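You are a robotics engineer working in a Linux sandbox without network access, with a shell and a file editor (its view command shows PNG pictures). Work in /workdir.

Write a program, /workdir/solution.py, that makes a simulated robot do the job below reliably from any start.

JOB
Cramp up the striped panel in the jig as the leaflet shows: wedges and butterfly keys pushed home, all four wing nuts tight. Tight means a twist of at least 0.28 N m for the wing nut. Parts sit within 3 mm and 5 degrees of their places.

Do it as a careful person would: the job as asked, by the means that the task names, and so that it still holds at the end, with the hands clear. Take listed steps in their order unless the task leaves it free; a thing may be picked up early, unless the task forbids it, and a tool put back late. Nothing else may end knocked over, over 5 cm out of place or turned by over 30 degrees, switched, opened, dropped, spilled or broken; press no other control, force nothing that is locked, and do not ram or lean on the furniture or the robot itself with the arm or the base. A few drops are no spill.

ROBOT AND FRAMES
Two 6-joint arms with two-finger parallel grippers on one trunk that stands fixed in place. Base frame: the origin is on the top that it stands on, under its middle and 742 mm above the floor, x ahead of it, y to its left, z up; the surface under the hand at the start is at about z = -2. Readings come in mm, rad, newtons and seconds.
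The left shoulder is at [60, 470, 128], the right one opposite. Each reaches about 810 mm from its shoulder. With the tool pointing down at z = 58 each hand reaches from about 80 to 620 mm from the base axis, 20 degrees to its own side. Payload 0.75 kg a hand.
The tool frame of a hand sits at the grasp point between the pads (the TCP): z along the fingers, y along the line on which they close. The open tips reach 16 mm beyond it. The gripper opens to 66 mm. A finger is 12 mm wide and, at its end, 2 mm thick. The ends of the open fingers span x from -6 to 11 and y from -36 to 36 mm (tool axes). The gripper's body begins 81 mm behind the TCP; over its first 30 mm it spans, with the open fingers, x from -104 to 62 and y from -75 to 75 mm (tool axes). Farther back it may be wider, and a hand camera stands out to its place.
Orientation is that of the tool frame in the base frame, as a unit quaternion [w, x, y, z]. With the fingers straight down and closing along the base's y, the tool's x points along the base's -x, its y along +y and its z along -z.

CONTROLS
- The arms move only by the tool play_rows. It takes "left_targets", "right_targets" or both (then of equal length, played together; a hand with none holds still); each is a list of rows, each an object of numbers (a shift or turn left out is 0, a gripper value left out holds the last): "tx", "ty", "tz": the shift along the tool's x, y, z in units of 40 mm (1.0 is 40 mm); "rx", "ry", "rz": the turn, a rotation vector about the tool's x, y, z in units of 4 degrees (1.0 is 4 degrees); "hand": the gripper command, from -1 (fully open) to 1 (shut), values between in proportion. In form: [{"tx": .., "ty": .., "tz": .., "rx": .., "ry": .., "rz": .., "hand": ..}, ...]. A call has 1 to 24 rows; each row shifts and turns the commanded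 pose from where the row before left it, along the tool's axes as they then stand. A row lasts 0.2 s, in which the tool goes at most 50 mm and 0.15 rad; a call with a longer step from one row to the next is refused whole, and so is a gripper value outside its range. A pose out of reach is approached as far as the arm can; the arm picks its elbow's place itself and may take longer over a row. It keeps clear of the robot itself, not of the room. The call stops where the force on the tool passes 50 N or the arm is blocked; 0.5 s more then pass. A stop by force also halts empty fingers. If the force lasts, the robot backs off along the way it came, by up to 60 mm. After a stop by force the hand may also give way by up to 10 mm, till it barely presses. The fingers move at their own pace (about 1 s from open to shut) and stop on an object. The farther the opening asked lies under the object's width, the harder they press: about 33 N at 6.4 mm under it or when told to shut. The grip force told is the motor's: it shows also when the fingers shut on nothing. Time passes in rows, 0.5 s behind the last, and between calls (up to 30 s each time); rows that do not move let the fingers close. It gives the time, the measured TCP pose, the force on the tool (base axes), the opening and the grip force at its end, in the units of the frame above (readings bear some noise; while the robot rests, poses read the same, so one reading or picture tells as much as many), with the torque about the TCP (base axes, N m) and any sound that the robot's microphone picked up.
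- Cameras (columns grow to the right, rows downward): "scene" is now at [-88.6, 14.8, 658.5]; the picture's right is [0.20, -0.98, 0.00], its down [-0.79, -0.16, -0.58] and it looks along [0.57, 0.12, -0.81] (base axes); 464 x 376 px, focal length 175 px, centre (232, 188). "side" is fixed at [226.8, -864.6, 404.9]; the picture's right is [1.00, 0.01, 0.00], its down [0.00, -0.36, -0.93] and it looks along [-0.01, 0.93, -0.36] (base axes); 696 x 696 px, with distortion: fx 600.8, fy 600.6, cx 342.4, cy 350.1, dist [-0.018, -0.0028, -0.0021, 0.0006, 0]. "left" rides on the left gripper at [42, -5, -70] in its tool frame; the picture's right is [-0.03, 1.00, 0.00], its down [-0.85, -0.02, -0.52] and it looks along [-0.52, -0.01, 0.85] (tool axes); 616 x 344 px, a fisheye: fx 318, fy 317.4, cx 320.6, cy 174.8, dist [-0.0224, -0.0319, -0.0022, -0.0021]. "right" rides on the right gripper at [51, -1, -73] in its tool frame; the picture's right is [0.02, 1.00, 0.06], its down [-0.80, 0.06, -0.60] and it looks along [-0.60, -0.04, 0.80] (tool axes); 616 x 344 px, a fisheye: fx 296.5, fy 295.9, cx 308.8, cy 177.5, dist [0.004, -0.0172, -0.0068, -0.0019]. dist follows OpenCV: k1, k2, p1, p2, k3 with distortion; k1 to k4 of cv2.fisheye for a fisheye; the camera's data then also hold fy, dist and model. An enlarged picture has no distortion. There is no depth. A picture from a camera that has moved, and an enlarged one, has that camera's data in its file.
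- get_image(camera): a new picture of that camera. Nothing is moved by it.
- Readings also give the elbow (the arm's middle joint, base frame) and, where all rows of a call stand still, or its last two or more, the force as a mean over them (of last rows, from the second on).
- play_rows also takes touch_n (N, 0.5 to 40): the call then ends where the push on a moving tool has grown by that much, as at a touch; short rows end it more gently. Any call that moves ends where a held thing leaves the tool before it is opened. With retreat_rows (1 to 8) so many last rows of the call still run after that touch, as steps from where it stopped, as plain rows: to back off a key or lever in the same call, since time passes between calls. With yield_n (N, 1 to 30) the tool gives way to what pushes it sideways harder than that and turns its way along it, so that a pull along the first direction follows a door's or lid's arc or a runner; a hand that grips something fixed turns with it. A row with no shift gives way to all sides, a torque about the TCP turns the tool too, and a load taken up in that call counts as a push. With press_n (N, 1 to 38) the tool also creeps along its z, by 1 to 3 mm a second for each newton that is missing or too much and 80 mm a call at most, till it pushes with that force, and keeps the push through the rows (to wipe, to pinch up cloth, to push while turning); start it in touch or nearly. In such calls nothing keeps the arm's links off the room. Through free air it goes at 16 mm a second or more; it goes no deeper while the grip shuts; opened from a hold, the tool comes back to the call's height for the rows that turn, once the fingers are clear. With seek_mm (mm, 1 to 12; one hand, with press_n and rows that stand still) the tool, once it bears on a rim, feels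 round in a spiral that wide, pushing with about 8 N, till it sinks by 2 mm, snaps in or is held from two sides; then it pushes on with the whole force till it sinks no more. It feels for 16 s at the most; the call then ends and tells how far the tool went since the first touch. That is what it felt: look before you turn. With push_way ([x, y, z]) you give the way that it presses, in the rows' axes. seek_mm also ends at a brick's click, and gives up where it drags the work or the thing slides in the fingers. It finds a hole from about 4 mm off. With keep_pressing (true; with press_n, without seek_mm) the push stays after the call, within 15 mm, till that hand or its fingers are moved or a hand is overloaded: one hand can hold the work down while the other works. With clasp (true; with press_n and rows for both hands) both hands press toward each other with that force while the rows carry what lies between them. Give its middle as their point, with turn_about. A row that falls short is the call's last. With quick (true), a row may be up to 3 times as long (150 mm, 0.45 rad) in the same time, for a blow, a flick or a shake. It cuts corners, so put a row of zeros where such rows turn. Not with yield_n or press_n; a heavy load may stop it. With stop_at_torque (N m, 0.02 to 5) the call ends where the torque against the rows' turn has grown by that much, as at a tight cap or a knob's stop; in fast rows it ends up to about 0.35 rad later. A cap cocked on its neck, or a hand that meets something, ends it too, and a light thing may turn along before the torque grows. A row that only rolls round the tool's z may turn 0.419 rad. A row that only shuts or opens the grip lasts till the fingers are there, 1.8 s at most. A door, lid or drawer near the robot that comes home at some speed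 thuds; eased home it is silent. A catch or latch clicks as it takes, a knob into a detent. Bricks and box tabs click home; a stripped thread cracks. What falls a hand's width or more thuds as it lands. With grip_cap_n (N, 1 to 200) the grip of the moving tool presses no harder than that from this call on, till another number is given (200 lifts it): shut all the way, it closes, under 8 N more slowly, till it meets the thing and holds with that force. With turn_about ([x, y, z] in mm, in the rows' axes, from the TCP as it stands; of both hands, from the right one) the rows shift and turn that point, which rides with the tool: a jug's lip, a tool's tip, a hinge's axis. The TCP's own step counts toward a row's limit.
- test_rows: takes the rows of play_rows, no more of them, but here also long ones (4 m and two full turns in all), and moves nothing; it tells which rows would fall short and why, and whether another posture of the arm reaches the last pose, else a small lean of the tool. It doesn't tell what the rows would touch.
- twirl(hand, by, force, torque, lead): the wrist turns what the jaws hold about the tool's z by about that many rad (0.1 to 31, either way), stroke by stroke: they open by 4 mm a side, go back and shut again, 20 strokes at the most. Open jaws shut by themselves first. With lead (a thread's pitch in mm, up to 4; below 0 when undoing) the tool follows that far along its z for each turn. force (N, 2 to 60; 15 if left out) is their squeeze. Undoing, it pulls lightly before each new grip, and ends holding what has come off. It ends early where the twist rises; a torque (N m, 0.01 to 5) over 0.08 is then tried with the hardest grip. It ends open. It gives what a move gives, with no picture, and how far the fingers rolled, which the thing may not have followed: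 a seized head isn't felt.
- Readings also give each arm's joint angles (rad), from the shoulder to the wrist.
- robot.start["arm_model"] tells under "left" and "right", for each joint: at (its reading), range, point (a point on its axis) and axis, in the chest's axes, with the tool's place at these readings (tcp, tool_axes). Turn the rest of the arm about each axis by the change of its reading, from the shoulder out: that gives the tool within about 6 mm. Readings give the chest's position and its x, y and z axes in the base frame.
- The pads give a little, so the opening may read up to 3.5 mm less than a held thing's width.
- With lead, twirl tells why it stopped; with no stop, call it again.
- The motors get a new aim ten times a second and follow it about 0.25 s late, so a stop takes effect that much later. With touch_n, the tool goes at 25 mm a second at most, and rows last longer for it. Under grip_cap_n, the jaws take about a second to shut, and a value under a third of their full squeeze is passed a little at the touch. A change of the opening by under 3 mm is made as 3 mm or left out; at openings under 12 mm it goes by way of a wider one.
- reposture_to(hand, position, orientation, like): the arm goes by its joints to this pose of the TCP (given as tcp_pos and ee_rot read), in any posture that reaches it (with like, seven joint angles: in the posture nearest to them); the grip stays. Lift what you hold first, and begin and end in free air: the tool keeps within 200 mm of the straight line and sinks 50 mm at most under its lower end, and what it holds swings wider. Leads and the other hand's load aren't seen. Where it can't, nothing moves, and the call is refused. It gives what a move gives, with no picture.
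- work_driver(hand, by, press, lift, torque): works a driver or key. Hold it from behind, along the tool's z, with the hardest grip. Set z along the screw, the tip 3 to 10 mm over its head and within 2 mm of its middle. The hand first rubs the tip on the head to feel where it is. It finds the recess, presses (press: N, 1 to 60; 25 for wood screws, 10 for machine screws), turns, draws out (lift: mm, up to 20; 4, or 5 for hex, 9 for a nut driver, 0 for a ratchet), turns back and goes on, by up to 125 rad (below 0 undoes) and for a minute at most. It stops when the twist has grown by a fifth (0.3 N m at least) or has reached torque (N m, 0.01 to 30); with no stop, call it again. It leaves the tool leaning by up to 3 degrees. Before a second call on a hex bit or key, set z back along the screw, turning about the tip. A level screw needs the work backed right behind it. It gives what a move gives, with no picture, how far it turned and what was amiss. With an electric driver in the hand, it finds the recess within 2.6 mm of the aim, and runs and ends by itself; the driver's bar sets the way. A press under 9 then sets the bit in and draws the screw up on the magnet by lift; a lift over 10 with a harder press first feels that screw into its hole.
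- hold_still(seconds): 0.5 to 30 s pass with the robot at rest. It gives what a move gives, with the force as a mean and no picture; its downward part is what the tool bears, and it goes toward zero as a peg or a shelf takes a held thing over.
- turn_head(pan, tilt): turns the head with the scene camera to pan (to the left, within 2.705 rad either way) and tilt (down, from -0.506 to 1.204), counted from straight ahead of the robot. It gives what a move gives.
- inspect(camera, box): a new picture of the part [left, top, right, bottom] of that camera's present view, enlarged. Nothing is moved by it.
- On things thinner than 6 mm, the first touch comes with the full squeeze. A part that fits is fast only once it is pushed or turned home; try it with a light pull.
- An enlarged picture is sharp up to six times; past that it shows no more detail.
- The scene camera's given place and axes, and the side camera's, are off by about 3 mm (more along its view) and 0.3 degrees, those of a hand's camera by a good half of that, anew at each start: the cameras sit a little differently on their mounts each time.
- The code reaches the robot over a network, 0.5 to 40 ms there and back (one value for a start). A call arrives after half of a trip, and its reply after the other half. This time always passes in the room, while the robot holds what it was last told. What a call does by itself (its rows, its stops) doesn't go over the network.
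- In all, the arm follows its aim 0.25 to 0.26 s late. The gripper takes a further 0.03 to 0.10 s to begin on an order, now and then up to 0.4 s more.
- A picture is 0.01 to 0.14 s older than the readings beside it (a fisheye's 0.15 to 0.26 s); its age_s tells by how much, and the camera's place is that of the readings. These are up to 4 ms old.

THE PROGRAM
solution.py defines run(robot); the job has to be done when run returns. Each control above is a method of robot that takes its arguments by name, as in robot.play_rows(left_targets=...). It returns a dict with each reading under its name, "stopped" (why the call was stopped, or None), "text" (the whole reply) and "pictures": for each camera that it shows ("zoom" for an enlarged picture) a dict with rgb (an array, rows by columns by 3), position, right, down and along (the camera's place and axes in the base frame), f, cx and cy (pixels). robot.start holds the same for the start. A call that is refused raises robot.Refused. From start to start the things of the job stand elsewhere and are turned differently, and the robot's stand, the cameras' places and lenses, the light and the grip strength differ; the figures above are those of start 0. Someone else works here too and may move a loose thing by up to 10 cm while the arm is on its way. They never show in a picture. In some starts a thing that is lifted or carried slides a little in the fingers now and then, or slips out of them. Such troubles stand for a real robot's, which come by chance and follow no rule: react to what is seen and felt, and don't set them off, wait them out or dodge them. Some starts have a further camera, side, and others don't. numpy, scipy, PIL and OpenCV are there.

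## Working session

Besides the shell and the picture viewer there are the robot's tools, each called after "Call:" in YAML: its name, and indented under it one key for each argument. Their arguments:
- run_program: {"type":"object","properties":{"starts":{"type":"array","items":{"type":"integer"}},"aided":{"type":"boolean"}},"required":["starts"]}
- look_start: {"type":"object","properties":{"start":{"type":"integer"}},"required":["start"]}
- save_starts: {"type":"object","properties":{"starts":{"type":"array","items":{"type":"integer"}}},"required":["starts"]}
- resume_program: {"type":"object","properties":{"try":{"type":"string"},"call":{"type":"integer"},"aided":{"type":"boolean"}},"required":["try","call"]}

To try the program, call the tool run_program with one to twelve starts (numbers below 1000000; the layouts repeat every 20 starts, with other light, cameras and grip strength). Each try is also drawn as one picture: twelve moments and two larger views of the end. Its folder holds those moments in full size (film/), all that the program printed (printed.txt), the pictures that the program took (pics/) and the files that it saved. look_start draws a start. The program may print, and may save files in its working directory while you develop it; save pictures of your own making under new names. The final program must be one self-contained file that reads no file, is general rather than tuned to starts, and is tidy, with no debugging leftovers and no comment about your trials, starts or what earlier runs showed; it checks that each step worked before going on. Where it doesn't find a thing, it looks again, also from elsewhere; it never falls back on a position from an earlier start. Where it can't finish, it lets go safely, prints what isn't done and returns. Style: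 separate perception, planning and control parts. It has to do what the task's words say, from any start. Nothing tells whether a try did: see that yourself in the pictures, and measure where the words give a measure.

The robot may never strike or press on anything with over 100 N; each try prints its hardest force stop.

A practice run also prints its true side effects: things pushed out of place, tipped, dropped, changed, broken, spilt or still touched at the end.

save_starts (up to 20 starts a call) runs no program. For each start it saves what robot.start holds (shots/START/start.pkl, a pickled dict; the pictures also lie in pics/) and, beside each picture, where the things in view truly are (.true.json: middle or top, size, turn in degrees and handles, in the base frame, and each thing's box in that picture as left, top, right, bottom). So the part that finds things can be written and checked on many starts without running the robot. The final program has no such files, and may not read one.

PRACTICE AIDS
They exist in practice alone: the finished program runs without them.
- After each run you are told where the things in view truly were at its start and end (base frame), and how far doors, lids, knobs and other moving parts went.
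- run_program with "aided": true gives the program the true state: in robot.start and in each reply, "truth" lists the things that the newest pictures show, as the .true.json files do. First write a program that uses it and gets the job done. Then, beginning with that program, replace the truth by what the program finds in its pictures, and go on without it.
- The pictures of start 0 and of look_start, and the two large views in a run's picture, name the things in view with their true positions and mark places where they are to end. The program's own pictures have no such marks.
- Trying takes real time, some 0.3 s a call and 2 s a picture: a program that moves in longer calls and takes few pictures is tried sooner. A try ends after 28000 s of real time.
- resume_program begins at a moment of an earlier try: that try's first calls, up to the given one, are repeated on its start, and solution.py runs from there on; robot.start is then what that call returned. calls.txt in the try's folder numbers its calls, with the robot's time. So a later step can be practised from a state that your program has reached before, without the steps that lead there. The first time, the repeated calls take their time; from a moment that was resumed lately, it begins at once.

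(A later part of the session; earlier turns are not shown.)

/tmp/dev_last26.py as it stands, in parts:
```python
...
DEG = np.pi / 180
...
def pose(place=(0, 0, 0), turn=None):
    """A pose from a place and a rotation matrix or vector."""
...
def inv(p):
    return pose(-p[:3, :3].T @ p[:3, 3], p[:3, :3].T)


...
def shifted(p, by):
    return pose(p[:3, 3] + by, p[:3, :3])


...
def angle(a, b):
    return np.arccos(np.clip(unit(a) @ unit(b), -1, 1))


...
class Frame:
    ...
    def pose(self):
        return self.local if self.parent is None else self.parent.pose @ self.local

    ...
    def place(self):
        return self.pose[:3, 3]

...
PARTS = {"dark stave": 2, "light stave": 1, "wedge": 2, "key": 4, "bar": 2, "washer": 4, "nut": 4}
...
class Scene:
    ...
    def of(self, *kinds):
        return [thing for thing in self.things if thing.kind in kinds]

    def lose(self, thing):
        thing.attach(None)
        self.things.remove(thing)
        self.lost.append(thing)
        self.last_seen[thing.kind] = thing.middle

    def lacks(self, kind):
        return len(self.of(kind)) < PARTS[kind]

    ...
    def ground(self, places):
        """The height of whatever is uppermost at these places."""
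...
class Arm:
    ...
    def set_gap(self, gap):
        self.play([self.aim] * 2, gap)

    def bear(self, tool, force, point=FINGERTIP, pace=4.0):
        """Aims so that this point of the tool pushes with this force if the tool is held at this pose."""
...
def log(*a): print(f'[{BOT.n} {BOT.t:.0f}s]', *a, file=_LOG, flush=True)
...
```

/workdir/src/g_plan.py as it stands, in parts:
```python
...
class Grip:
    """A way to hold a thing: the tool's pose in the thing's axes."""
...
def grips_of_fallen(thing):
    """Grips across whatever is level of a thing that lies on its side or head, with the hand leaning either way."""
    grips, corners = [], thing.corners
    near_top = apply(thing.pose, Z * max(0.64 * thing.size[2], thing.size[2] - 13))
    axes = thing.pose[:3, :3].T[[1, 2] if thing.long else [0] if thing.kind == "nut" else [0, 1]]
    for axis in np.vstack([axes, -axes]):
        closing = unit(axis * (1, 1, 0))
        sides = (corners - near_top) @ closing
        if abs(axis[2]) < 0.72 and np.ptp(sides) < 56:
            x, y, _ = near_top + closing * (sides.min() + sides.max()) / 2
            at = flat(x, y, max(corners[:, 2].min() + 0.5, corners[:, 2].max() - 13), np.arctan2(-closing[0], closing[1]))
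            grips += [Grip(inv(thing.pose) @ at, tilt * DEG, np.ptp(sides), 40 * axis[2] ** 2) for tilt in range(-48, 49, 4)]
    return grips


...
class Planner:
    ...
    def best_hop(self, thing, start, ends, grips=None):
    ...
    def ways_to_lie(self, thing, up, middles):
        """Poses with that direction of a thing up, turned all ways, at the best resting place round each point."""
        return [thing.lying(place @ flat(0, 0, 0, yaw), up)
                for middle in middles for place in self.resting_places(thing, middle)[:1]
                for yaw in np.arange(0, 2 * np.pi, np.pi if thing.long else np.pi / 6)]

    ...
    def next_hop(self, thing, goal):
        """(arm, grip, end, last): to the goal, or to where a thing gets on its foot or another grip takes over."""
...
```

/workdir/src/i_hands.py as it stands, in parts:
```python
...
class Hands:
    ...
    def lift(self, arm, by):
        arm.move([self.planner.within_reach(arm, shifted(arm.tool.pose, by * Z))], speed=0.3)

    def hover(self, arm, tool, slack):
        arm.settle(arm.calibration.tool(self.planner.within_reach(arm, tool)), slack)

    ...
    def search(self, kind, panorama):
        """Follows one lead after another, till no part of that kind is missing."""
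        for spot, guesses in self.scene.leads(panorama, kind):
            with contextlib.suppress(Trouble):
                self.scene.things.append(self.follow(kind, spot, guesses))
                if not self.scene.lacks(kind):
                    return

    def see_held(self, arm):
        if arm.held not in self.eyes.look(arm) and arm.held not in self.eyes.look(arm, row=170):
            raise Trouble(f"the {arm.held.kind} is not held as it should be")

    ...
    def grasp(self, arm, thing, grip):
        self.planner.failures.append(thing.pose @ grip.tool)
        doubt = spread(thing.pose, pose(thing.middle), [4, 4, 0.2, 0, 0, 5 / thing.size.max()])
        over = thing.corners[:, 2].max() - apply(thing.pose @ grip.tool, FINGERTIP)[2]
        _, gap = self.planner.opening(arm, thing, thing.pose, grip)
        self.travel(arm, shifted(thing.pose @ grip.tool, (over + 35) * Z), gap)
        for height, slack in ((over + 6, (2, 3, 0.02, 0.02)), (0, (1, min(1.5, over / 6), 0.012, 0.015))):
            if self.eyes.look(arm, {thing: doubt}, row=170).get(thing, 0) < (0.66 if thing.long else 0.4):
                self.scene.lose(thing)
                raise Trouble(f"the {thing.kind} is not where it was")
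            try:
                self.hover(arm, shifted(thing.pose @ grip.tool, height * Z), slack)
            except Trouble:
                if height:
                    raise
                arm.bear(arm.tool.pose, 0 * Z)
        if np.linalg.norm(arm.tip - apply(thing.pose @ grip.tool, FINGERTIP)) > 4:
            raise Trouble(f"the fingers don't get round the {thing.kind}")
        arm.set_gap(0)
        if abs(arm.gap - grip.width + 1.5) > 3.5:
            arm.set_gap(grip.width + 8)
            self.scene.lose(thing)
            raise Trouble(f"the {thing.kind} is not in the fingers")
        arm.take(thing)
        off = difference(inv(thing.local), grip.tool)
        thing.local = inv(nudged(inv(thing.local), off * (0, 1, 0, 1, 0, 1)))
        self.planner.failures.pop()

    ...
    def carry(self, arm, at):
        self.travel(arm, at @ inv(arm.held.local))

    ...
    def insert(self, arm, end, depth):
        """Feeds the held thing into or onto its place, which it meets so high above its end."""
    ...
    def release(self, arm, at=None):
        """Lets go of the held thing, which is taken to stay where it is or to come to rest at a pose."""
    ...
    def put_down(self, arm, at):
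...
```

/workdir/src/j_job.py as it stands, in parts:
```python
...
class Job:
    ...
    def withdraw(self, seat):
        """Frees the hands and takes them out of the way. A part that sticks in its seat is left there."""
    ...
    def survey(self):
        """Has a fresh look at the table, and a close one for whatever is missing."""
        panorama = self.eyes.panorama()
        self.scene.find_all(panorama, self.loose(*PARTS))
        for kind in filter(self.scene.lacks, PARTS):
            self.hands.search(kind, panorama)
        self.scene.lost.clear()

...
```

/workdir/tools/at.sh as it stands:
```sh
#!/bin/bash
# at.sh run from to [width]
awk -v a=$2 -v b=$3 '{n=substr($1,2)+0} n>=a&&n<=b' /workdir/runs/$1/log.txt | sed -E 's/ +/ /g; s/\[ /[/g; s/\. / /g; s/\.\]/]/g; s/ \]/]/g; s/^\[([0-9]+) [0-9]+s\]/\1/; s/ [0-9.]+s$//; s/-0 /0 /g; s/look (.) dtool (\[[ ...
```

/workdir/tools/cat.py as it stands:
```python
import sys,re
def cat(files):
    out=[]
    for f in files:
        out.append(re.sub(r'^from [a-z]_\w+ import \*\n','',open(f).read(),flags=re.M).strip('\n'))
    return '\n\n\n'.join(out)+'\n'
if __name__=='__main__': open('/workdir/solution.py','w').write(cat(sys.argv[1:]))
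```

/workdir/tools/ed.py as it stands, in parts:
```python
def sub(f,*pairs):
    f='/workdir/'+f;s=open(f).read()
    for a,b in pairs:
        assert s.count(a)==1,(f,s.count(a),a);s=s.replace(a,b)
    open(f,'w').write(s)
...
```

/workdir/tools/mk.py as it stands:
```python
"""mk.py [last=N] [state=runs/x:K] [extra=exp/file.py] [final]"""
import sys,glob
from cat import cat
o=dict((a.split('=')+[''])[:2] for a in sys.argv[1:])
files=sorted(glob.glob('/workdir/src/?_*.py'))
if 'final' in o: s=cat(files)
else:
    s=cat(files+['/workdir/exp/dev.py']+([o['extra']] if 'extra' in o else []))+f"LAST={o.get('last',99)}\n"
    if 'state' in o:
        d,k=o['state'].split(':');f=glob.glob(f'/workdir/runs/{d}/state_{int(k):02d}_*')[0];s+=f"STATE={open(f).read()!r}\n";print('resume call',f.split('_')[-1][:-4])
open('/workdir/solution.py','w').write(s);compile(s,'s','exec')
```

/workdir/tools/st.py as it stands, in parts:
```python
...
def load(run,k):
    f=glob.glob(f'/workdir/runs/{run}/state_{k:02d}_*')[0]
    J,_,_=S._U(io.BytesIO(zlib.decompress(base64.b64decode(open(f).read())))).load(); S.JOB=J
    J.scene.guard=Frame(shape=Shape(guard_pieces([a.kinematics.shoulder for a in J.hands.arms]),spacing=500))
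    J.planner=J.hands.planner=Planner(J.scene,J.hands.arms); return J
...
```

```bash
cd /workdir && for r in 161 166 168 170 164; do echo == $r; awk '/DROP/{d=1} /STEP 22/{s=1;d=0} s&&d' runs/047_start$r/log.txt | awk '/STEP 23/{exit} {print}' | grep -E "HOP|gap 0 |TROUBLE the| held " | sed 's/ [0-9]*s\]//; s/injig.*//' | cut -c1-130 | head -34; done
```

```text
== 161
[693  gap 0 -> 0.0 26.4 N
[714 HOP nut [ 320. -382.    9.] [-0.   0.9 -0.4] right cost 0.0 w 36 leans [36, 48] to [ 328. -373.    2.] False 2.5s
[725  gap 0 -> 0.0 26.2 N
[726 TROUBLE the nut is not in the fingers
[747 HOP nut [ 264. -549.    7.] [-0.  0.  1.] right cost 0 w 36 leans [25, 25] to [426.   2.  82.] True 0.5s
[754  gap 0 -> 35.3 33.1 N
[756  look r dtool [-0.2  0.3  0.2 -0.   0.   0. ] seen 4 jig 0.00/0 held 0.83/123 [ 0.   0.3 -0.  -0.2 -0.3  0.3] 
[759  look r dtool [ 0.6  0.6 -0.2  0.1 -0.  -0. ] seen 9 jig 0.76/131 held 0.81/128 [-0.6 -0.4 -0.3  0.5  0.2  0.1] 
[761  look r dtool [ 0.1 -0.   0.2  0.   0.1 -0. ] seen 9 jig 0.74/126 held 0.85/121 [ 0.6 -0.1 -0.3 -0.6  0.1 -0.2] 
[768  look r dtool [ 0.3  0.3 -0.2  0.   0.  -0. ] seen 9 jig 0.73/138 held 0.83/121 [-0.2  0.2 -0.4  0.3  0.3 -0. ] 
[776  look r dtool [ 0.3  0.   0.1  0.   0.  -0. ] seen 9 jig 0.74/142 held 0.80/121 [ 0.  -0.2  0.1  0.1  0.4 -0. ] 
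== 166
[784  gap 0 -> 0.0 22.4 N
[805 HOP nut [ 484. -372.    9.] [-0.   0.9 -0.4] right cost 0.0 w 37 leans [0, 0] to [ 388. -330.    9.] False 2.8s
[814  gap 0 -> 9.7 33.3 N
[815 TROUBLE the nut is not in the fingers
[836 HOP nut [ 291. -459.    8.] [-0. -0.  1.] right cost 0 w 37 leans [25, 25] to [418.  36.  84.] True 0.5s
[844  gap 0 -> 35.6 33.0 N
[846  look r dtool [ 0.2 -0.1  0.1  0.1 -0.  -0. ] seen 4 jig 0.00/0 held 0.90/118 [ 0.2 -0.1 -0.6 -0.2  0.1 -0. ] 
[849  look r dtool [ 0.2 -0.4 -0.3 -0.   0.1 -0. ] seen 8 jig 0.76/533 held 0.87/116 [-0.2 -0.   0.7 -0.2 -0.2 -0.1] 
[851  look r dtool [ 0.4  0.2 -0.1 -0.  -0.  -0. ] seen 8 jig 0.76/507 held 0.87/115 [-0.2 -0.6 -0.9 -0.   0.1  0. ] 
[857  look r dtool [-0.  -0.3 -0.1  0.   0.  -0. ] seen 8 jig 0.74/497 held 0.84/116 [0.1 0.4 0.1 0.2 0.1 0. ] 
== 168
[735  gap 0 -> 0.0 26.0 N
[750 HOP nut [ 258. -374.    8.] [0. 0. 1.] right cost 0 w 41 leans [6, 6] to [128.  20.  -2.] False 1.0s
[756  gap 0 -> 39.4 32.6 N
[758  look r dtool [-0.1  0.1 -0.  -0.   0.  -0. ] seen 5 jig 0.73/17 held 0.91/187 [ 0.2  0.5  0.2 -0.1 -0.1 -0.3] 
[761  look r dtool [-0.2 -0.  -0.3 -0.   0.1 -0.1] seen 6 jig 0.79/230 held 0.89/185 [0.  0.1 2.9 0.2 0.1 0. ] 
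[765 HOP nut [129.  18.  -2.] [0. 0. 1.] left cost 0 w 41 leans [6, 6] to [412. 196.  93.] True 0.0s
[773  gap 0 -> 39.4 32.9 N
[775  look l dtool [-0.1 -0.   0.   0.   0.1 -0. ] seen 4 jig 0.79/232 held 0.86/173 [-0.2 -0.  -0.  -0.1  0.1  0. ] 
[778  look l dtool [ 0.1  0.1 -0.2  0.  -0.  -0. ] seen 9 jig 0.65/718 held 0.81/174 [ 0.1  0.2 -0.3  0.1  0.  -0.1] 
[780  look l dtool [-0.  -0.2  0.   0.   0.  -0. ] seen 9 jig 0.68/696 held 0.82/174 [ 0.2 -0.   0.2 -0.2  0.  -0. ] 
[782  look l dtool [-0.   0.2 -0.1 -0.   0.  -0. ] seen 9 jig 0.69/713 held 0.82/175 [-0.2  0.  -0.   0.1  0.   0. ] 
== 170
[803  gap 0 -> 0.0 23.0 N
[824 HOP nut [ 416. -350.   -2.] [ 0. -0.  1.] right cost 0 w 37 leans [18, 18] to [419.  -1.  84.] True 0.0s
[830  gap 0 -> 36.4 31.0 N
[832  look r dtool [-0.5  0.3 -0.4 -0.   0.1 -0.1] seen 4 jig 0.69/146 held 0.84/147 [-0.1 -0.3  0.1 -0.   0.  -0.1] 
[834  look r dtool [ 0.1  0.3 -0.5  0.1 -0.1  0. ] seen 8 jig 0.78/573 held 0.84/145 [ 0.2 -0.4  0.1  0.1  0.3  0. ] 
[838  look r dtool [ 0.1 -0.1 -0.2  0.   0.1  0. ] seen 7 jig 0.73/561 held 0.84/145 [-0.5  0.3 -0.3 -0.  -0.1 -0. ] 
[844  look r dtool [-0.1  0.4 -0.2 -0.   0.1  0. ] seen 7 jig 0.76/564 held 0.85/147 [ 0.4  0.1  0.   0.  -0.1  0. ] 
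== 164
[831  gap 0 -> 0.0 17.2 N
[851 HOP nut [ 378. -382.   -2.] [ 0. -0.  1.] right cost 0 w 40 leans [0, 0] to [140.   0.  -2.] False 0.6s
[857  gap 0 -> 38.8 32.6 N
[859  look r dtool [-0.1  0.  -0.1 -0.  -0.   0. ] seen 2 jig 0.00/0 held 0.91/150 [-0.1  0.3  0.1  0.1  0.1 -0.2] 
[862  look r dtool [-0.1 -0.2 -0.1 -0.2  0.1  0.1] seen 2 jig 0.65/269 held 0.89/149 [ 0.  -0.5 -0.2 -0.1  0.1 -0.1] 
[866 HOP nut [140.  -0.  -2.] [0. 0. 1.] left cost 0 w 40 leans [18, 18] to [445.  38.  90.] True 0.0s
[875  gap 0 -> 38.8 32.5 N
[877  look l dtool [ 0.4 -0.7 -0.  -0.2 -0.  -0.1] seen 2 jig 0.64/234 held 0.88/152 [ 0.4  0.  -0.2 -0.1  0.   0.4] 
[880  look l dtool [-0.1 -1.9  0.9  0.1 -0.1  0.1] seen 8 jig 0.78/318 held 0.84/153 [-0.4  0.3 -0.   0.3 -0.  -0.1] 
[887  look l dtool [ 0.1 -0.9 -0.   0.1 -0.   0. ] seen 8 jig 0.80/271 held 0.84/152 [ 0.4  0.  -0.1 -0.   0.1 -0.1] 
[889  look l dtool [ 0.2 -0.1  0.1 -0.   0.  -0. ] seen 8 jig 0.80/260 held 0.84/153 [ 0.1 -0.3 -0.2  0.  -0.1  0. ] 
```

```bash
cd /workdir && cat > tools/fallen.py <<'E'
"""outcomes of grips of fallen things"""
import glob,re,sys
for f in sorted(glob.glob('/workdir/runs/*/log.txt')):
    if f.split('/')[-2]<sys.argv[2]: continue
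    hop=None
    for l in open(f):
        m=re.search(r'\[(\d+) .*HOP (\w+) \[(.*?)\] \[(.*?)\] (\w+) cost (\S+) w (\d+) leans (\[.*?\])',l)
        if m:
            up=[float(x) for x in m[4].split()]; hop=m if up[2]<0.9 and m[2]==sys.argv[1] else None; s=''
        elif hop and 'settle' in l: s=' '.join(l.split()[3:])[:60]
        elif hop and ('gap 0 ' in l or 'TROUBLE' in l):
            print(f.split('/')[-2],hop[1],l.split()[0],'up',' '.join(hop[4].split()),'w',hop[7],hop[8],' '.join(l.split()[2:8]),'|',s); hop=None
E
python tools/fallen.py nut 030; tools/at.sh 047_start166 805 815 150;  python tools/show.py 047_start166 808 811 949 977 k=0.55 c=4
```

```text
036_start103 764 [771 up -0.3 0.9 -0. w 38 [20, 37] gap 0 -> 36.2 32.9 N | 1 calls True [ 0.1 -0.1 -1.1] [-0.1 0.2 -0.1] bend 1.71
036_start115 964 [977 up 0.3 1. 0. w 23 [24, 24] gap 0 -> 10.8 32.5 N | 7 calls False [1.5 1.2 3.1] [ 0.2 -0. 0.2] bend 0.9
047_start161 714 [725 up -0. 0.9 -0.4 w 36 [36, 48] gap 0 -> 0.0 26.2 N | 4 calls True [-0.4 0.5 0.5] [ 0.2 0. -0. ] bend 1.69
047_start161 838 [844 up 0.3 1. 0. w 36 [12, 45] gap 0 -> 23.0 32.6 N | 1 calls True [-0.1 0.1 0.3] [-0. -0.1 -0. ] bend 1.96
047_start161 866 [873 up -0. 0.9 -0.4 w 36 [0, 0] gap 0 -> 35.0 32.8 N | 1 calls True [-0.3 -0.4 -1.2] [0.1 0.2 0. ] bend 2.1
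047_start161 883 [889 up -0. 0.9 -0.4 w 36 [40, 44] gap 0 -> 0.0 25.9 N | 1 calls True [ 0.6 -0.3 1.5] [ 0. 0.1 -0.3] bend 1.72
047_start161 911 [917 up 0. 0.9 -0.4 w 36 [0, 0] gap 0 -> 10.1 33.4 N | 1 calls True [-0.9 -0.2 0.2] [ 0.1 -0.1 -0.1] bend 1.86
047_start161 939 [947 up 0.3 0.9 0. w 36 [28, 29] gap 0 -> 34.4 33.0 N | 3 calls True [ 0.7 -0.4 -1.1] [-0.4 -0.1 -0.1] bend 2.0
047_start166 805 [814 up -0. 0.9 -0.4 w 37 [0, 0] gap 0 -> 9.7 33.3 N | 3 calls True [-0.6 0.1 0.2] [ 0.4 -0.1 -0.1] bend 1.51
047_start166 944 [951 up 0.3 0.9 -0. w 36 [24, 33] gap 0 -> 9.7 33.1 N | 1 calls True [-0.2 0.6 1.4] [-0.1 -0. -0.4] bend 1.78
047_start166 973 [979 up 0.3 0.9 -0. w 36 [12, 45] gap 0 -> 9.4 33.0 N | 1 calls True [-0.3 -0.9 0.7] [-0.2 0.2 0.1] bend 1.73
047_start166 1001 [1011 up -0.3 0.9 -0. w 36 [16, 41] gap 0 -> 35.3 33.1 N | 5 calls True [-1.2 0.3 -0.2] [-0.4 0.4 -0.3] bend 1.83
805 SEEK nut [481 -381 59] 1 0.74 [481.3 -380.5 4.4] [0 0.89 -0.45]
805 HOP nut [484 -372 9] [0 0.9 -0.4] right cost 0.0 w 37 leans [0, 0] to [388 -330 9] False
805 way r [[479, -378, 90], [479, -387, 90], [479, -387, 66]]
808 r [0.2 0.2 0.2 -0.1 0 -0.2] jig 0.00/0 nut 0.84/88 [-0.1 0 0.1 0 0.1 -0.1] injig [176.9 -316.2 11.7 115.6 -16.7 -10.3]
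809 settle 1 True [-0.2 1.1 -0.7] [0.4 0.1 -0.2] bend 1.49
810 r [0.3 0.1 0.1 0 0 -0] jig 0.00/0 nut 0.85/111 [0 0 0.1 0 0 -0] injig [176.9 -316.3 11.7 115.6 -16.7 -10.3]
813 settle 3 True [-0.6 0.1 0.2] [0.4 -0.1 -0.1] bend 1.51
814 gap 0 -> 9.7 33.3 N
815 gap 45.1 -> 44.6 0.1 N
815 TROUBLE the nut is not in the fingers
```

View /workdir/view/a.png

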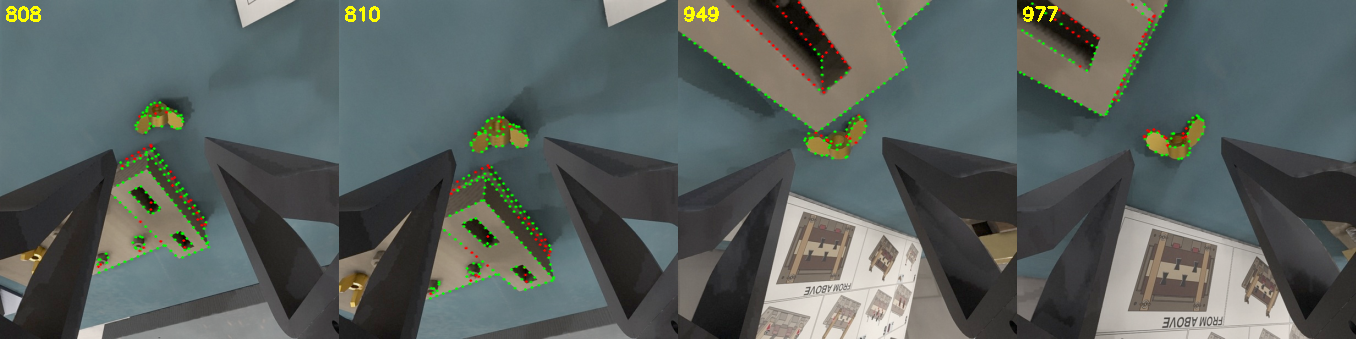

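```bash
cd /workdir && python - <<'E'
import sys; sys.path.insert(0,'tools')
from ed import *
sub('src/g_plan.py',('''            grips += [Grip(inv(thing.pose) @ at, tilt * DEG, np.ptp(sides), 40 * axis[2] ** 2) for tilt in range(-48, 49, 4)]
''','''            for tilt in np.arange(-48, 49, 4) * DEG:
                lowest = 5 * np.cos(tilt) * np.clip(tilt / (25 * DEG), -1, 1) * (thing.kind == "nut")
                grips.append(Grip(inv(thing.pose) @ at @ pose(-lowest * X), tilt, np.ptp(sides), 40 * axis[2] ** 2))
'''))
sub('src/i_hands.py',('''        arm.set_gap(0)
        if abs(''','''        if thing.kind == "nut" and thing.fallen:  # The tips of its wings lie on the ground.
            arm.bear(shifted(thing.pose @ grip.tool, -1.5 * Z), -2 * Z)
        arm.set_gap(0)
        if abs('''))
E
cat > exp/nutloop.py <<'E'
def EXTRA():
    J=JOB; H=J.hands; P=J.planner; seat=J.seats[5][3]; rng=np.random.default_rng(int(abs(J.scene.jig.place[1])*100)); out=[]
    def mine(): return max(J.scene.of('nut'), key=lambda n: n.place[1])
    while BOT.n < NCALLS:
        try:
            nut=mine()
            if not nut.fallen:
                ends=P.ways_to_lie(nut,(0,rng.choice([-4,4]),1),[(125,-130)]); ends=[ends[k] for k in rng.permutation(len(ends))[:3]]
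                _,arm,grip,end=P.best_hop(nut,nut.pose,ends)
                if not arm: BOT.n+=1; continue
                H.grasp(arm,nut,grip); H.lift(arm,30); H.see_held(arm); H.carry(arm,shifted(end,35*Z)); H.hover(arm,shifted(end,rng.uniform(6,25)*Z)@inv(nut.local),(3,3,.05,.05)); H.release(arm,end); J.scene.lose(nut); out.append('|')
            else:
                arm,grip,end,last=P.next_hop(nut,shifted(seat.pose,30*Z))
                out.append(f'{"a" if nut.up[2]<-.2 else "b"}{angle((nut.pose@grip.tool)[:3,2],-Z)/DEG:.0f}'); H.grasp(arm,nut,grip); out[-1]+='g'; H.lift(arm,30); H.see_held(arm); out[-1]+='l'; H.put_down(arm,end); out[-1]+='s' if nut.fallen else 'p'; J.scene.lose(nut)
        except Trouble as e: out.append(f'X{H.arms[1].gap:.0f}')
        J.withdraw(seat); J.survey()
        if J.scene.lacks('nut'): out.append('LOST'); PARTS['nut']-=1
        elif not mine().fallen: out.append('UP')
    print(*out)
_print=print
def print(*a):
    if a and a[0]!='TROUBLE': _print(*a)
NCALLS=700
E
python tools/mk.py last=0 extra=exp/nutloop.py; grep -n "TROUBLE" exp/dev.py
```

```text
77:    if 'get there' not in str(self) and str(self)[12:] not in PARTS: log('TROUBLE', self); print('TROUBLE', BOT.n, str(self)[:110])
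```

Call:
run_program:
  starts: [161,166,168,170]

```text
start 161: the program crashed; ended at 3 s after 2 calls; force stops 0; side effects: none; picture: runs/048_start161/film.png
truly, at the start (base frame, mm): dark stave middle [122.0, 174.0, 0.0], turned -90.0 degrees; light stave middle [411.0, 310.0, 0.0], turned -91.0 degrees; dark stave middle [274.0, 276.0, 0.0], turned -68.0 degrees; butterfly key middle [476.0, 26.0, 2.0], turned -87.0 degrees; butterfly key middle [453.0, 123.0, 2.0], turned -104.0 degrees; butterfly key middle [551.0, 273.0, 2.0], turned -116.0 degrees; butterfly key middle [494.0, 281.0, 2.0], turned -90.0 degrees; clamping bar middle [355.0, -298.0, 2.0], turned -7.0 degrees; clamping bar middle [365.0, -397.0, 2.0], turned -8.0 degrees; red wedge middle [448.0, -522.0, 35.0], turned 75.0 degrees; red wedge middle [431.0, -584.0, 35.0], turned 75.0 degrees; thick washer middle [341.0, -494.0, 10.0], turned 62.0 degrees; thick washer middle [325.0, -556.0, 10.0], turned 72.0 degrees; thick washer middle [394.0, -508.0, 10.0], turned 66.0 degrees; thick washer middle [378.0, -570.0, 10.0], turned 74.0 degrees; wing nut middle [225.0, -470.0, 10.0], turned 138.0 degrees
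truly, at the end (base frame, mm): dark stave middle [122.0, 174.0, 0.0], turned -90.0 degrees; light stave middle [411.0, 310.0, 0.0], turned -91.0 degrees; dark stave middle [274.0, 276.0, 0.0], turned -68.0 degrees; butterfly key middle [476.0, 26.0, 2.0], turned -87.0 degrees; butterfly key middle [453.0, 123.0, 2.0], turned -104.0 degrees; butterfly key middle [551.0, 273.0, 2.0], turned -116.0 degrees; butterfly key middle [494.0, 281.0, 2.0], turned -90.0 degrees; clamping bar middle [355.0, -298.0, 2.0], turned -7.0 degrees; clamping bar middle [365.0, -397.0, 2.0], turned -8.0 degrees; red wedge middle [448.0, -522.0, 35.0], turned 75.0 degrees; red wedge middle [431.0, -584.0, 35.0], turned 75.0 degrees; thick washer middle [341.0, -494.0, 10.0], turned 62.0 degrees; thick washer middle [325.0, -556.0, 10.0], turned 72.0 degrees; thick washer middle [394.0, -508.0, 10.0], turned 66.0 degrees; thick washer middle [378.0, -570.0, 10.0], turned 74.0 degrees; wing nut middle [225.0, -470.0, 10.0], turned 138.0 degrees
Traceback (most recent call last):
  File "solution.py", line 2396, in run
    JOB = Job(BOT)
  File "solution.py", line 2060, in __init__
    self.hands = Hands(robot)
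                 ~~~~~^^^^^^^
  File "solution.py", line 1766, in __init__
    Eyes.find_fingers(arm)
    ~~~~~~~~~~~~~~~~~^^^^^
  File "solution.py", line 1181, in find_fingers
    arm.set_gap(gap)
    ~~~~~~~~~~~^^^^^
  File "solution.py", line 2307, in <lambda>
    setattr(cls, name, lambda self, *a, **k: f(old, self, *a, **k))
                                             ~^^^^^^^^^^^^^^^^^^^^
  File "solution.py", line 2354, in _
    out = old(self, gap, *a, **k); log(' gap', round(gap, 1), '->', self.gap, BOT.last[self.side + '_grasp_force'], 'N'); return out
                                   ~~~^^^^^^^^^^^^^^^^^^^^^^^^^^^^^^^^^^^^^^^^^^^^^^^^^^^^^^^^^^^^^^^^^^^^^^^^^^^^^^^^^^
  File "solution.py", line 2302, in log
    def log(*a): print(f'[{BOT.n} {BOT.t:.0f}s]', *a, file=_LOG, flush=True)
                 ~~~~~^^^^^^^^^^^^^^^^^^^^^^^^^^^^^^^^^^^^^^^^^^^^^^^^^^^^^^
TypeError: print() got an unexpected keyword argument 'file'

During handling of the above exception, another exception occurred:

Traceback (most recent call last):
  File "solution.py", line 2403, in run
    log(traceback.format_exc()); print('FAIL', BOT.n, repr(e))
    ~~~^^^^^^^^^^^^^^^^^^^^^^^^
  File "solution.py", line 2302, in log
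    def log(*a): print(f'[{BOT.n} {BOT.t:.0f}s]', *a, file=_LOG, flush=True)
                 ~~~~~^^^^^^^^^^^^^^^^^^^^^^^^^^^^^^^^^^^^^^^^^^^^^^^^^^^^^^
TypeError: print() got an unexpected keyword argument 'file'

start 166: the program crashed; ended at 3 s after 2 calls; force stops 0; side effects: none; picture: runs/048_start166/film.png
truly, at the start (base frame, mm): dark stave middle [257.0, 272.0, 6.0], turned -123.0 degrees; light stave middle [137.0, 262.0, 6.0], turned -103.0 degrees; dark stave middle [392.0, 283.0, 6.0], turned -112.0 degrees; butterfly key middle [542.0, 144.0, 8.0], turned -57.0 degrees; butterfly key middle [556.0, 218.0, 8.0], turned -115.0 degrees; butterfly key middle [559.0, 265.0, 8.0], turned -83.0 degrees; butterfly key middle [515.0, 323.0, 8.0], turned -68.0 degrees; clamping bar middle [276.0, -269.0, 8.0], turned -8.0 degrees; clamping bar middle [373.0, -352.0, 8.0], turned -9.0 degrees; red wedge middle [455.0, -429.0, 41.0], turned -83.0 degrees; red wedge middle [462.0, -494.0, 41.0], turned 96.0 degrees; thick washer middle [345.0, -442.0, 17.0], turned 80.0 degrees; thick washer middle [352.0, -506.0, 17.0], turned 104.0 degrees; thick washer middle [399.0, -436.0, 17.0], turned -89.0 degrees; thick washer middle [407.0, -500.0, 17.0], turned -89.0 degrees; wing nut middle [223.0, -454.0, 17.0], turned -56.0 degrees
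truly, at the end (base frame, mm): dark stave middle [257.0, 272.0, 6.0], turned -123.0 degrees; light stave middle [137.0, 262.0, 6.0], turned -103.0 degrees; dark stave middle [392.0, 283.0, 6.0], turned -112.0 degrees; butterfly key middle [542.0, 144.0, 8.0], turned -57.0 degrees; butterfly key middle [556.0, 218.0, 8.0], turned -115.0 degrees; butterfly key middle [559.0, 265.0, 8.0], turned -83.0 degrees; butterfly key middle [515.0, 323.0, 8.0], turned -68.0 degrees; clamping bar middle [276.0, -269.0, 8.0], turned -8.0 degrees; clamping bar middle [373.0, -352.0, 8.0], turned -9.0 degrees; red wedge middle [455.0, -429.0, 41.0], turned -83.0 degrees; red wedge middle [462.0, -494.0, 41.0], turned 96.0 degrees; thick washer middle [345.0, -442.0, 17.0], turned 80.0 degrees; thick washer middle [352.0, -506.0, 17.0], turned 104.0 degrees; thick washer middle [399.0, -436.0, 17.0], turned -89.0 degrees; thick washer middle [407.0, -500.0, 17.0], turned -89.0 degrees; wing nut middle [223.0, -454.0, 17.0], turned -56.0 degrees
Traceback (most recent call last):
  File "solution.py", line 2396, in run
    JOB = Job(BOT)
  File "solution.py", line 2060, in __init__
    self.hands = Hands(robot)
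                 ~~~~~^^^^^^^
  File "solution.py", line 1766, in __init__
    Eyes.find_fingers(arm)
    ~~~~~~~~~~~~~~~~~^^^^^
  File "solution.py", line 1181, in find_fingers
    arm.set_gap(gap)
    ~~~~~~~~~~~^^^^^
  File "solution.py", line 2307, in <lambda>
    setattr(cls, name, lambda self, *a, **k: f(old, self, *a, **k))
                                             ~^^^^^^^^^^^^^^^^^^^^
  File "solution.py", line 2354, in _
    out = old(self, gap, *a, **k); log(' gap', round(gap, 1), '->', self.gap, BOT.last[self.side + '_grasp_force'], 'N'); return out
                                   ~~~^^^^^^^^^^^^^^^^^^^^^^^^^^^^^^^^^^^^^^^^^^^^^^^^^^^^^^^^^^^^^^^^^^^^^^^^^^^^^^^^^^
  File "solution.py", line 2302, in log
    def log(*a): print(f'[{BOT.n} {BOT.t:.0f}s]', *a, file=_LOG, flush=True)
                 ~~~~~^^^^^^^^^^^^^^^^^^^^^^^^^^^^^^^^^^^^^^^^^^^^^^^^^^^^^^
TypeError: print() got an unexpected keyword argument 'file'

During handling of the above exception, another exception occurred:

Traceback (most recent call last):
  File "solution.py", line 2403, in run
    log(traceback.format_exc()); print('FAIL', BOT.n, repr(e))
    ~~~^^^^^^^^^^^^^^^^^^^^^^^^
  File "solution.py", line 2302, in log
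    def log(*a): print(f'[{BOT.n} {BOT.t:.0f}s]', *a, file=_LOG, flush=True)
                 ~~~~~^^^^^^^^^^^^^^^^^^^^^^^^^^^^^^^^^^^^^^^^^^^^^^^^^^^^^^
TypeError: print() got an unexpected keyword argument 'file'

start 168: the program crashed; ended at 4 s after 2 calls; force stops 0; side effects: none; picture: runs/048_start168/film.png
truly, at the start (base frame, mm): dark stave middle [270.0, 439.0, 4.0], turned 89.0 degrees; light stave middle [192.0, 458.0, 4.0], turned 87.0 degrees; dark stave middle [376.0, 431.0, 4.0], turned -98.0 degrees; butterfly key middle [465.0, 270.0, 7.0], turned -116.0 degrees; butterfly key middle [463.0, 337.0, 7.0], turned -72.0 degrees; butterfly key middle [440.0, 377.0, 7.0], turned -74.0 degrees; butterfly key middle [454.0, 502.0, 7.0], turned -93.0 degrees; clamping bar middle [364.0, -120.0, 7.0], turned 2.0 degrees; clamping bar middle [240.0, -211.0, 7.0], turned 5.0 degrees; red wedge middle [519.0, -300.0, 44.0], turned 84.0 degrees; red wedge middle [511.0, -371.0, 44.0], turned 84.0 degrees; thick washer middle [395.0, -288.0, 16.0], turned 69.0 degrees; thick washer middle [389.0, -359.0, 16.0], turned 76.0 degrees; thick washer middle [457.0, -294.0, 16.0], turned 69.0 degrees; thick washer middle [449.0, -366.0, 16.0], turned 55.0 degrees; wing nut middle [287.0, -276.0, 16.0], turned -105.0 degrees
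truly, at the end (base frame, mm): dark stave middle [270.0, 439.0, 4.0], turned 89.0 degrees; light stave middle [192.0, 458.0, 4.0], turned 87.0 degrees; dark stave middle [376.0, 431.0, 4.0], turned -98.0 degrees; butterfly key middle [465.0, 270.0, 7.0], turned -116.0 degrees; butterfly key middle [463.0, 337.0, 7.0], turned -72.0 degrees; butterfly key middle [440.0, 377.0, 7.0], turned -74.0 degrees; butterfly key middle [454.0, 502.0, 7.0], turned -93.0 degrees; clamping bar middle [364.0, -120.0, 7.0], turned 2.0 degrees; clamping bar middle [240.0, -211.0, 7.0], turned 5.0 degrees; red wedge middle [519.0, -300.0, 44.0], turned 84.0 degrees; red wedge middle [511.0, -371.0, 44.0], turned 84.0 degrees; thick washer middle [395.0, -288.0, 16.0], turned 69.0 degrees; thick washer middle [389.0, -359.0, 16.0], turned 76.0 degrees; thick washer middle [457.0, -294.0, 16.0], turned 69.0 degrees; thick washer middle [449.0, -366.0, 16.0], turned 55.0 degrees; wing nut middle [287.0, -276.0, 16.0], turned -105.0 degrees
Traceback (most recent call last):
  File "solution.py", line 2396, in run
    JOB = Job(BOT)
  File "solution.py", line 2060, in __init__
    self.hands = Hands(robot)
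                 ~~~~~^^^^^^^
  File "solution.py", line 1766, in __init__
    Eyes.find_fingers(arm)
    ~~~~~~~~~~~~~~~~~^^^^^
  File "solution.py", line 1181, in find_fingers
    arm.set_gap(gap)
    ~~~~~~~~~~~^^^^^
  File "solution.py", line 2307, in <lambda>
    setattr(cls, name, lambda self, *a, **k: f(old, self, *a, **k))
                                             ~^^^^^^^^^^^^^^^^^^^^
  File "solution.py", line 2354, in _
    out = old(self, gap, *a, **k); log(' gap', round(gap, 1), '->', self.gap, BOT.last[self.side + '_grasp_force'], 'N'); return out
                                   ~~~^^^^^^^^^^^^^^^^^^^^^^^^^^^^^^^^^^^^^^^^^^^^^^^^^^^^^^^^^^^^^^^^^^^^^^^^^^^^^^^^^^
  File "solution.py", line 2302, in log
    def log(*a): print(f'[{BOT.n} {BOT.t:.0f}s]', *a, file=_LOG, flush=True)
                 ~~~~~^^^^^^^^^^^^^^^^^^^^^^^^^^^^^^^^^^^^^^^^^^^^^^^^^^^^^^
TypeError: print() got an unexpected keyword argument 'file'

During handling of the above exception, another exception occurred:

Traceback (most recent call last):
  File "solution.py", line 2403, in run
    log(traceback.format_exc()); print('FAIL', BOT.n, repr(e))
    ~~~^^^^^^^^^^^^^^^^^^^^^^^^
  File "solution.py", line 2302, in log
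    def log(*a): print(f'[{BOT.n} {BOT.t:.0f}s]', *a, file=_LOG, flush=True)
                 ~~~~~^^^^^^^^^^^^^^^^^^^^^^^^^^^^^^^^^^^^^^^^^^^^^^^^^^^^^^
TypeError: print() got an unexpected keyword argument 'file'

start 170: the program crashed; ended at 3 s after 2 calls; force stops 0; side effects: none; picture: runs/048_start170/film.png
truly, at the start (base frame, mm): dark stave middle [94.0, 219.0, 0.0], turned -119.0 degrees; light stave middle [291.0, 221.0, 0.0], turned -105.0 degrees; dark stave middle [402.0, 258.0, 0.0], turned -93.0 degrees; butterfly key middle [539.0, 124.0, 2.0], turned -114.0 degrees; butterfly key middle [439.0, 94.0, 2.0], turned -91.0 degrees; butterfly key middle [467.0, 190.0, 2.0], turned -80.0 degrees; butterfly key middle [499.0, 311.0, 2.0], turned -84.0 degrees; clamping bar middle [343.0, -303.0, 2.0], turned 3.0 degrees; clamping bar middle [311.0, -386.0, 2.0], turned -3.0 degrees; red wedge middle [505.0, -472.0, 36.0], turned 99.0 degrees; red wedge middle [513.0, -538.0, 36.0], turned 97.0 degrees; thick washer middle [393.0, -486.0, 11.0], turned -80.0 degrees; thick washer middle [400.0, -552.0, 11.0], turned 100.0 degrees; thick washer middle [449.0, -479.0, 11.0], turned -59.0 degrees; thick washer middle [456.0, -544.0, 11.0], turned 92.0 degrees; wing nut middle [290.0, -482.0, 11.0], turned 141.0 degrees
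truly, at the end (base frame, mm): dark stave middle [94.0, 219.0, 0.0], turned -119.0 degrees; light stave middle [291.0, 221.0, 0.0], turned -105.0 degrees; dark stave middle [402.0, 258.0, 0.0], turned -93.0 degrees; butterfly key middle [539.0, 124.0, 2.0], turned -114.0 degrees; butterfly key middle [439.0, 94.0, 2.0], turned -91.0 degrees; butterfly key middle [467.0, 190.0, 2.0], turned -80.0 degrees; butterfly key middle [499.0, 311.0, 2.0], turned -84.0 degrees; clamping bar middle [343.0, -303.0, 2.0], turned 3.0 degrees; clamping bar middle [311.0, -386.0, 2.0], turned -3.0 degrees; red wedge middle [505.0, -472.0, 36.0], turned 99.0 degrees; red wedge middle [513.0, -538.0, 36.0], turned 97.0 degrees; thick washer middle [393.0, -486.0, 11.0], turned -80.0 degrees; thick washer middle [400.0, -552.0, 11.0], turned 100.0 degrees; thick washer middle [449.0, -479.0, 11.0], turned -59.0 degrees; thick washer middle [456.0, -544.0, 11.0], turned 92.0 degrees; wing nut middle [290.0, -482.0, 11.0], turned 141.0 degrees
Traceback (most recent call last):
  File "solution.py", line 2396, in run
    JOB = Job(BOT)
  File "solution.py", line 2060, in __init__
    self.hands = Hands(robot)
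                 ~~~~~^^^^^^^
  File "solution.py", line 1766, in __init__
    Eyes.find_fingers(arm)
    ~~~~~~~~~~~~~~~~~^^^^^
  File "solution.py", line 1181, in find_fingers
    arm.set_gap(gap)
    ~~~~~~~~~~~^^^^^
  File "solution.py", line 2307, in <lambda>
    setattr(cls, name, lambda self, *a, **k: f(old, self, *a, **k))
                                             ~^^^^^^^^^^^^^^^^^^^^
  File "solution.py", line 2354, in _
    out = old(self, gap, *a, **k); log(' gap', round(gap, 1), '->', self.gap, BOT.last[self.side + '_grasp_force'], 'N'); return out
                                   ~~~^^^^^^^^^^^^^^^^^^^^^^^^^^^^^^^^^^^^^^^^^^^^^^^^^^^^^^^^^^^^^^^^^^^^^^^^^^^^^^^^^^
  File "solution.py", line 2302, in log
    def log(*a): print(f'[{BOT.n} {BOT.t:.0f}s]', *a, file=_LOG, flush=True)
                 ~~~~~^^^^^^^^^^^^^^^^^^^^^^^^^^^^^^^^^^^^^^^^^^^^^^^^^^^^^^
TypeError: print() got an unexpected keyword argument 'file'

During handling of the above exception, another exception occurred:

Traceback (most recent call last):
  File "solution.py", line 2403, in run
    log(traceback.format_exc()); print('FAIL', BOT.n, repr(e))
    ~~~^^^^^^^^^^^^^^^^^^^^^^^^
  File "solution.py", line 2302, in log
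    def log(*a): print(f'[{BOT.n} {BOT.t:.0f}s]', *a, file=_LOG, flush=True)
                 ~~~~~^^^^^^^^^^^^^^^^^^^^^^^^^^^^^^^^^^^^^^^^^^^^^^^^^^^^^^
TypeError: print() got an unexpected keyword argument 'file'
```

```bash
cd /workdir && sed -i 's/^def print(\*a):/def print(*a,**k):/; s/_print(\*a)$/_print(*a,**k)/' exp/nutloop.py && python tools/mk.py last=0 extra=exp/nutloop.py && cd /tmp/off && python -c "
import sys; sys.path.insert(0,'/workdir/tools')
from st import *
S.log('x'); J=load('047_start161',0); n=J.scene.of('nut')[0]; print(len(J.planner.ways_to_lie(n,(0,np.int64(4),1),[(125,-130)])))"
```

```text
12
```

Call:
run_program:
  starts: [161,166,168]

```text
start 161: the program ran to its end; ended at 820 s after 668 calls; force stops 0; side effects: none; picture: runs/049_start161/film.png
truly, at the start (base frame, mm): dark stave middle [122.0, 174.0, 0.0], turned -90.0 degrees; light stave middle [411.0, 310.0, 0.0], turned -91.0 degrees; dark stave middle [274.0, 276.0, 0.0], turned -68.0 degrees; butterfly key middle [476.0, 26.0, 2.0], turned -87.0 degrees; butterfly key middle [453.0, 123.0, 2.0], turned -104.0 degrees; butterfly key middle [551.0, 273.0, 2.0], turned -116.0 degrees; butterfly key middle [494.0, 281.0, 2.0], turned -90.0 degrees; clamping bar middle [355.0, -298.0, 2.0], turned -7.0 degrees; clamping bar middle [365.0, -397.0, 2.0], turned -8.0 degrees; red wedge middle [448.0, -522.0, 35.0], turned 75.0 degrees; red wedge middle [431.0, -584.0, 35.0], turned 75.0 degrees; thick washer middle [341.0, -494.0, 10.0], turned 62.0 degrees; thick washer middle [325.0, -556.0, 10.0], turned 72.0 degrees; thick washer middle [394.0, -508.0, 10.0], turned 66.0 degrees; thick washer middle [378.0, -570.0, 10.0], turned 74.0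 degrees; wing nut middle [225.0, -470.0, 10.0], turned 138.0 degrees
truly, at the end (base frame, mm): dark stave middle [122.0, 174.0, 0.0], turned -90.0 degrees; light stave middle [411.0, 310.0, 0.0], turned -91.0 degrees; dark stave middle [274.0, 276.0, 0.0], turned -68.0 degrees; butterfly key middle [476.0, 26.0, 2.0], turned -87.0 degrees; butterfly key middle [453.0, 123.0, 2.0], turned -104.0 degrees; butterfly key middle [551.0, 273.0, 2.0], turned -116.0 degrees; butterfly key middle [494.0, 281.0, 2.0], turned -90.0 degrees; clamping bar middle [355.0, -298.0, 2.0], turned -7.0 degrees; clamping bar middle [365.0, -397.0, 2.0], turned -8.0 degrees; red wedge middle [448.0, -522.0, 35.0], turned 75.0 degrees; red wedge middle [431.0, -584.0, 35.0], turned 75.0 degrees; thick washer middle [341.0, -494.0, 10.0], turned 62.0 degrees; thick washer middle [325.0, -556.0, 10.0], turned 72.0 degrees; thick washer middle [394.0, -508.0, 10.0], turned 66.0 degrees; thick washer middle [378.0, -570.0, 10.0], turned 74.0 degrees; wing nut middle [329.0, 123.0, 1.0], turned 136.0 degrees
X50 UP | a4gls a4gl X42 UP X49 UP X49 UP X49 UP X49 UP X49 UP X49 UP X49 UP X49 UP X49 UP X49 UP X49 UP X49 UP X49 UP X49 UP X49 UP X49 UP X49 UP X49 UP X49 UP X49 UP X49 UP
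DONE 709 737

start 166: the program ran to its end; ended at 1369 s after 720 calls; force stops 0; side effects: none; picture: runs/049_start166/film.png
truly, at the start (base frame, mm): dark stave middle [257.0, 272.0, 6.0], turned -123.0 degrees; light stave middle [137.0, 262.0, 6.0], turned -103.0 degrees; dark stave middle [392.0, 283.0, 6.0], turned -112.0 degrees; butterfly key middle [542.0, 144.0, 8.0], turned -57.0 degrees; butterfly key middle [556.0, 218.0, 8.0], turned -115.0 degrees; butterfly key middle [559.0, 265.0, 8.0], turned -83.0 degrees; butterfly key middle [515.0, 323.0, 8.0], turned -68.0 degrees; clamping bar middle [276.0, -269.0, 8.0], turned -8.0 degrees; clamping bar middle [373.0, -352.0, 8.0], turned -9.0 degrees; red wedge middle [455.0, -429.0, 41.0], turned -83.0 degrees; red wedge middle [462.0, -494.0, 41.0], turned 96.0 degrees; thick washer middle [345.0, -442.0, 17.0], turned 80.0 degrees; thick washer middle [352.0, -506.0, 17.0], turned 104.0 degrees; thick washer middle [399.0, -436.0, 17.0], turned -89.0 degrees; thick washer middle [407.0, -500.0, 17.0], turned -89.0 degrees; wing nut middle [223.0, -454.0, 17.0], turned -56.0 degrees
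truly, at the end (base frame, mm): dark stave middle [257.0, 272.0, 6.0], turned -123.0 degrees; light stave middle [137.0, 262.0, 6.0], turned -103.0 degrees; dark stave middle [392.0, 283.0, 6.0], turned -112.0 degrees; butterfly key middle [542.0, 144.0, 8.0], turned -57.0 degrees; butterfly key middle [556.0, 218.0, 8.0], turned -115.0 degrees; butterfly key middle [559.0, 265.0, 8.0], turned -83.0 degrees; butterfly key middle [515.0, 323.0, 8.0], turned -68.0 degrees; clamping bar middle [276.0, -269.0, 8.0], turned -8.0 degrees; clamping bar middle [373.0, -352.0, 8.0], turned -9.0 degrees; red wedge middle [455.0, -429.0, 41.0], turned -83.0 degrees; red wedge middle [462.0, -494.0, 41.0], turned 96.0 degrees; thick washer middle [345.0, -442.0, 17.0], turned 80.0 degrees; thick washer middle [352.0, -506.0, 17.0], turned 104.0 degrees; thick washer middle [399.0, -436.0, 17.0], turned -89.0 degrees; thick washer middle [407.0, -500.0, 17.0], turned -89.0 degrees; wing nut middle [118.0, -147.0, 3.0], turned 152.0 degrees
| a40glp UP | a48glp UP | a40glp UP | b28glp UP | b28glp UP | a40g X0 b32glp UP | b24glp UP | b28glp UP |
DONE 722 1456

start 168: the program ran to its end; ended at 1034 s after 707 calls; force stops 0; side effects: none; picture: runs/049_start168/film.png
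truly, at the start (base frame, mm): dark stave middle [270.0, 439.0, 4.0], turned 89.0 degrees; light stave middle [192.0, 458.0, 4.0], turned 87.0 degrees; dark stave middle [376.0, 431.0, 4.0], turned -98.0 degrees; butterfly key middle [465.0, 270.0, 7.0], turned -116.0 degrees; butterfly key middle [463.0, 337.0, 7.0], turned -72.0 degrees; butterfly key middle [440.0, 377.0, 7.0], turned -74.0 degrees; butterfly key middle [454.0, 502.0, 7.0], turned -93.0 degrees; clamping bar middle [364.0, -120.0, 7.0], turned 2.0 degrees; clamping bar middle [240.0, -211.0, 7.0], turned 5.0 degrees; red wedge middle [519.0, -300.0, 44.0], turned 84.0 degrees; red wedge middle [511.0, -371.0, 44.0], turned 84.0 degrees; thick washer middle [395.0, -288.0, 16.0], turned 69.0 degrees; thick washer middle [389.0, -359.0, 16.0], turned 76.0 degrees; thick washer middle [457.0, -294.0, 16.0], turned 69.0 degrees; thick washer middle [449.0, -366.0, 16.0], turned 55.0 degrees; wing nut middle [287.0, -276.0, 16.0], turned -105.0 degrees
truly, at the end (base frame, mm): dark stave middle [270.0, 439.0, 4.0], turned 89.0 degrees; light stave middle [192.0, 458.0, 4.0], turned 87.0 degrees; dark stave middle [376.0, 431.0, 4.0], turned -98.0 degrees; butterfly key middle [465.0, 270.0, 7.0], turned -116.0 degrees; butterfly key middle [463.0, 337.0, 7.0], turned -72.0 degrees; butterfly key middle [440.0, 377.0, 7.0], turned -74.0 degrees; butterfly key middle [454.0, 502.0, 7.0], turned -93.0 degrees; clamping bar middle [364.0, -120.0, 7.0], turned 2.0 degrees; clamping bar middle [241.0, -214.0, 7.0], turned 7.0 degrees; red wedge middle [519.0, -300.0, 44.0], turned 84.0 degrees; red wedge middle [511.0, -372.0, 44.0], turned 84.0 degrees; thick washer middle [395.0, -288.0, 16.0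], turned 69.0 degrees; thick washer middle [389.0, -359.0, 16.0], turned 76.0 degrees; thick washer middle [457.0, -294.0, 16.0], turned 69.0 degrees; thick washer middle [449.0, -366.0, 16.0], turned 55.0 degrees; wing nut middle [201.0, -175.0, 2.0], turned 109.0 degrees
| a40glp UP | a36glp UP | a40glp UP | a36glp UP | a44gl X0 b32 X66 b32 X66 b4gl X0 X66 X66 X66 X66 X66 X66 X66 X66 X66 X66 X66 X66 X66 X66 X66 X66
DONE 707 1201
```

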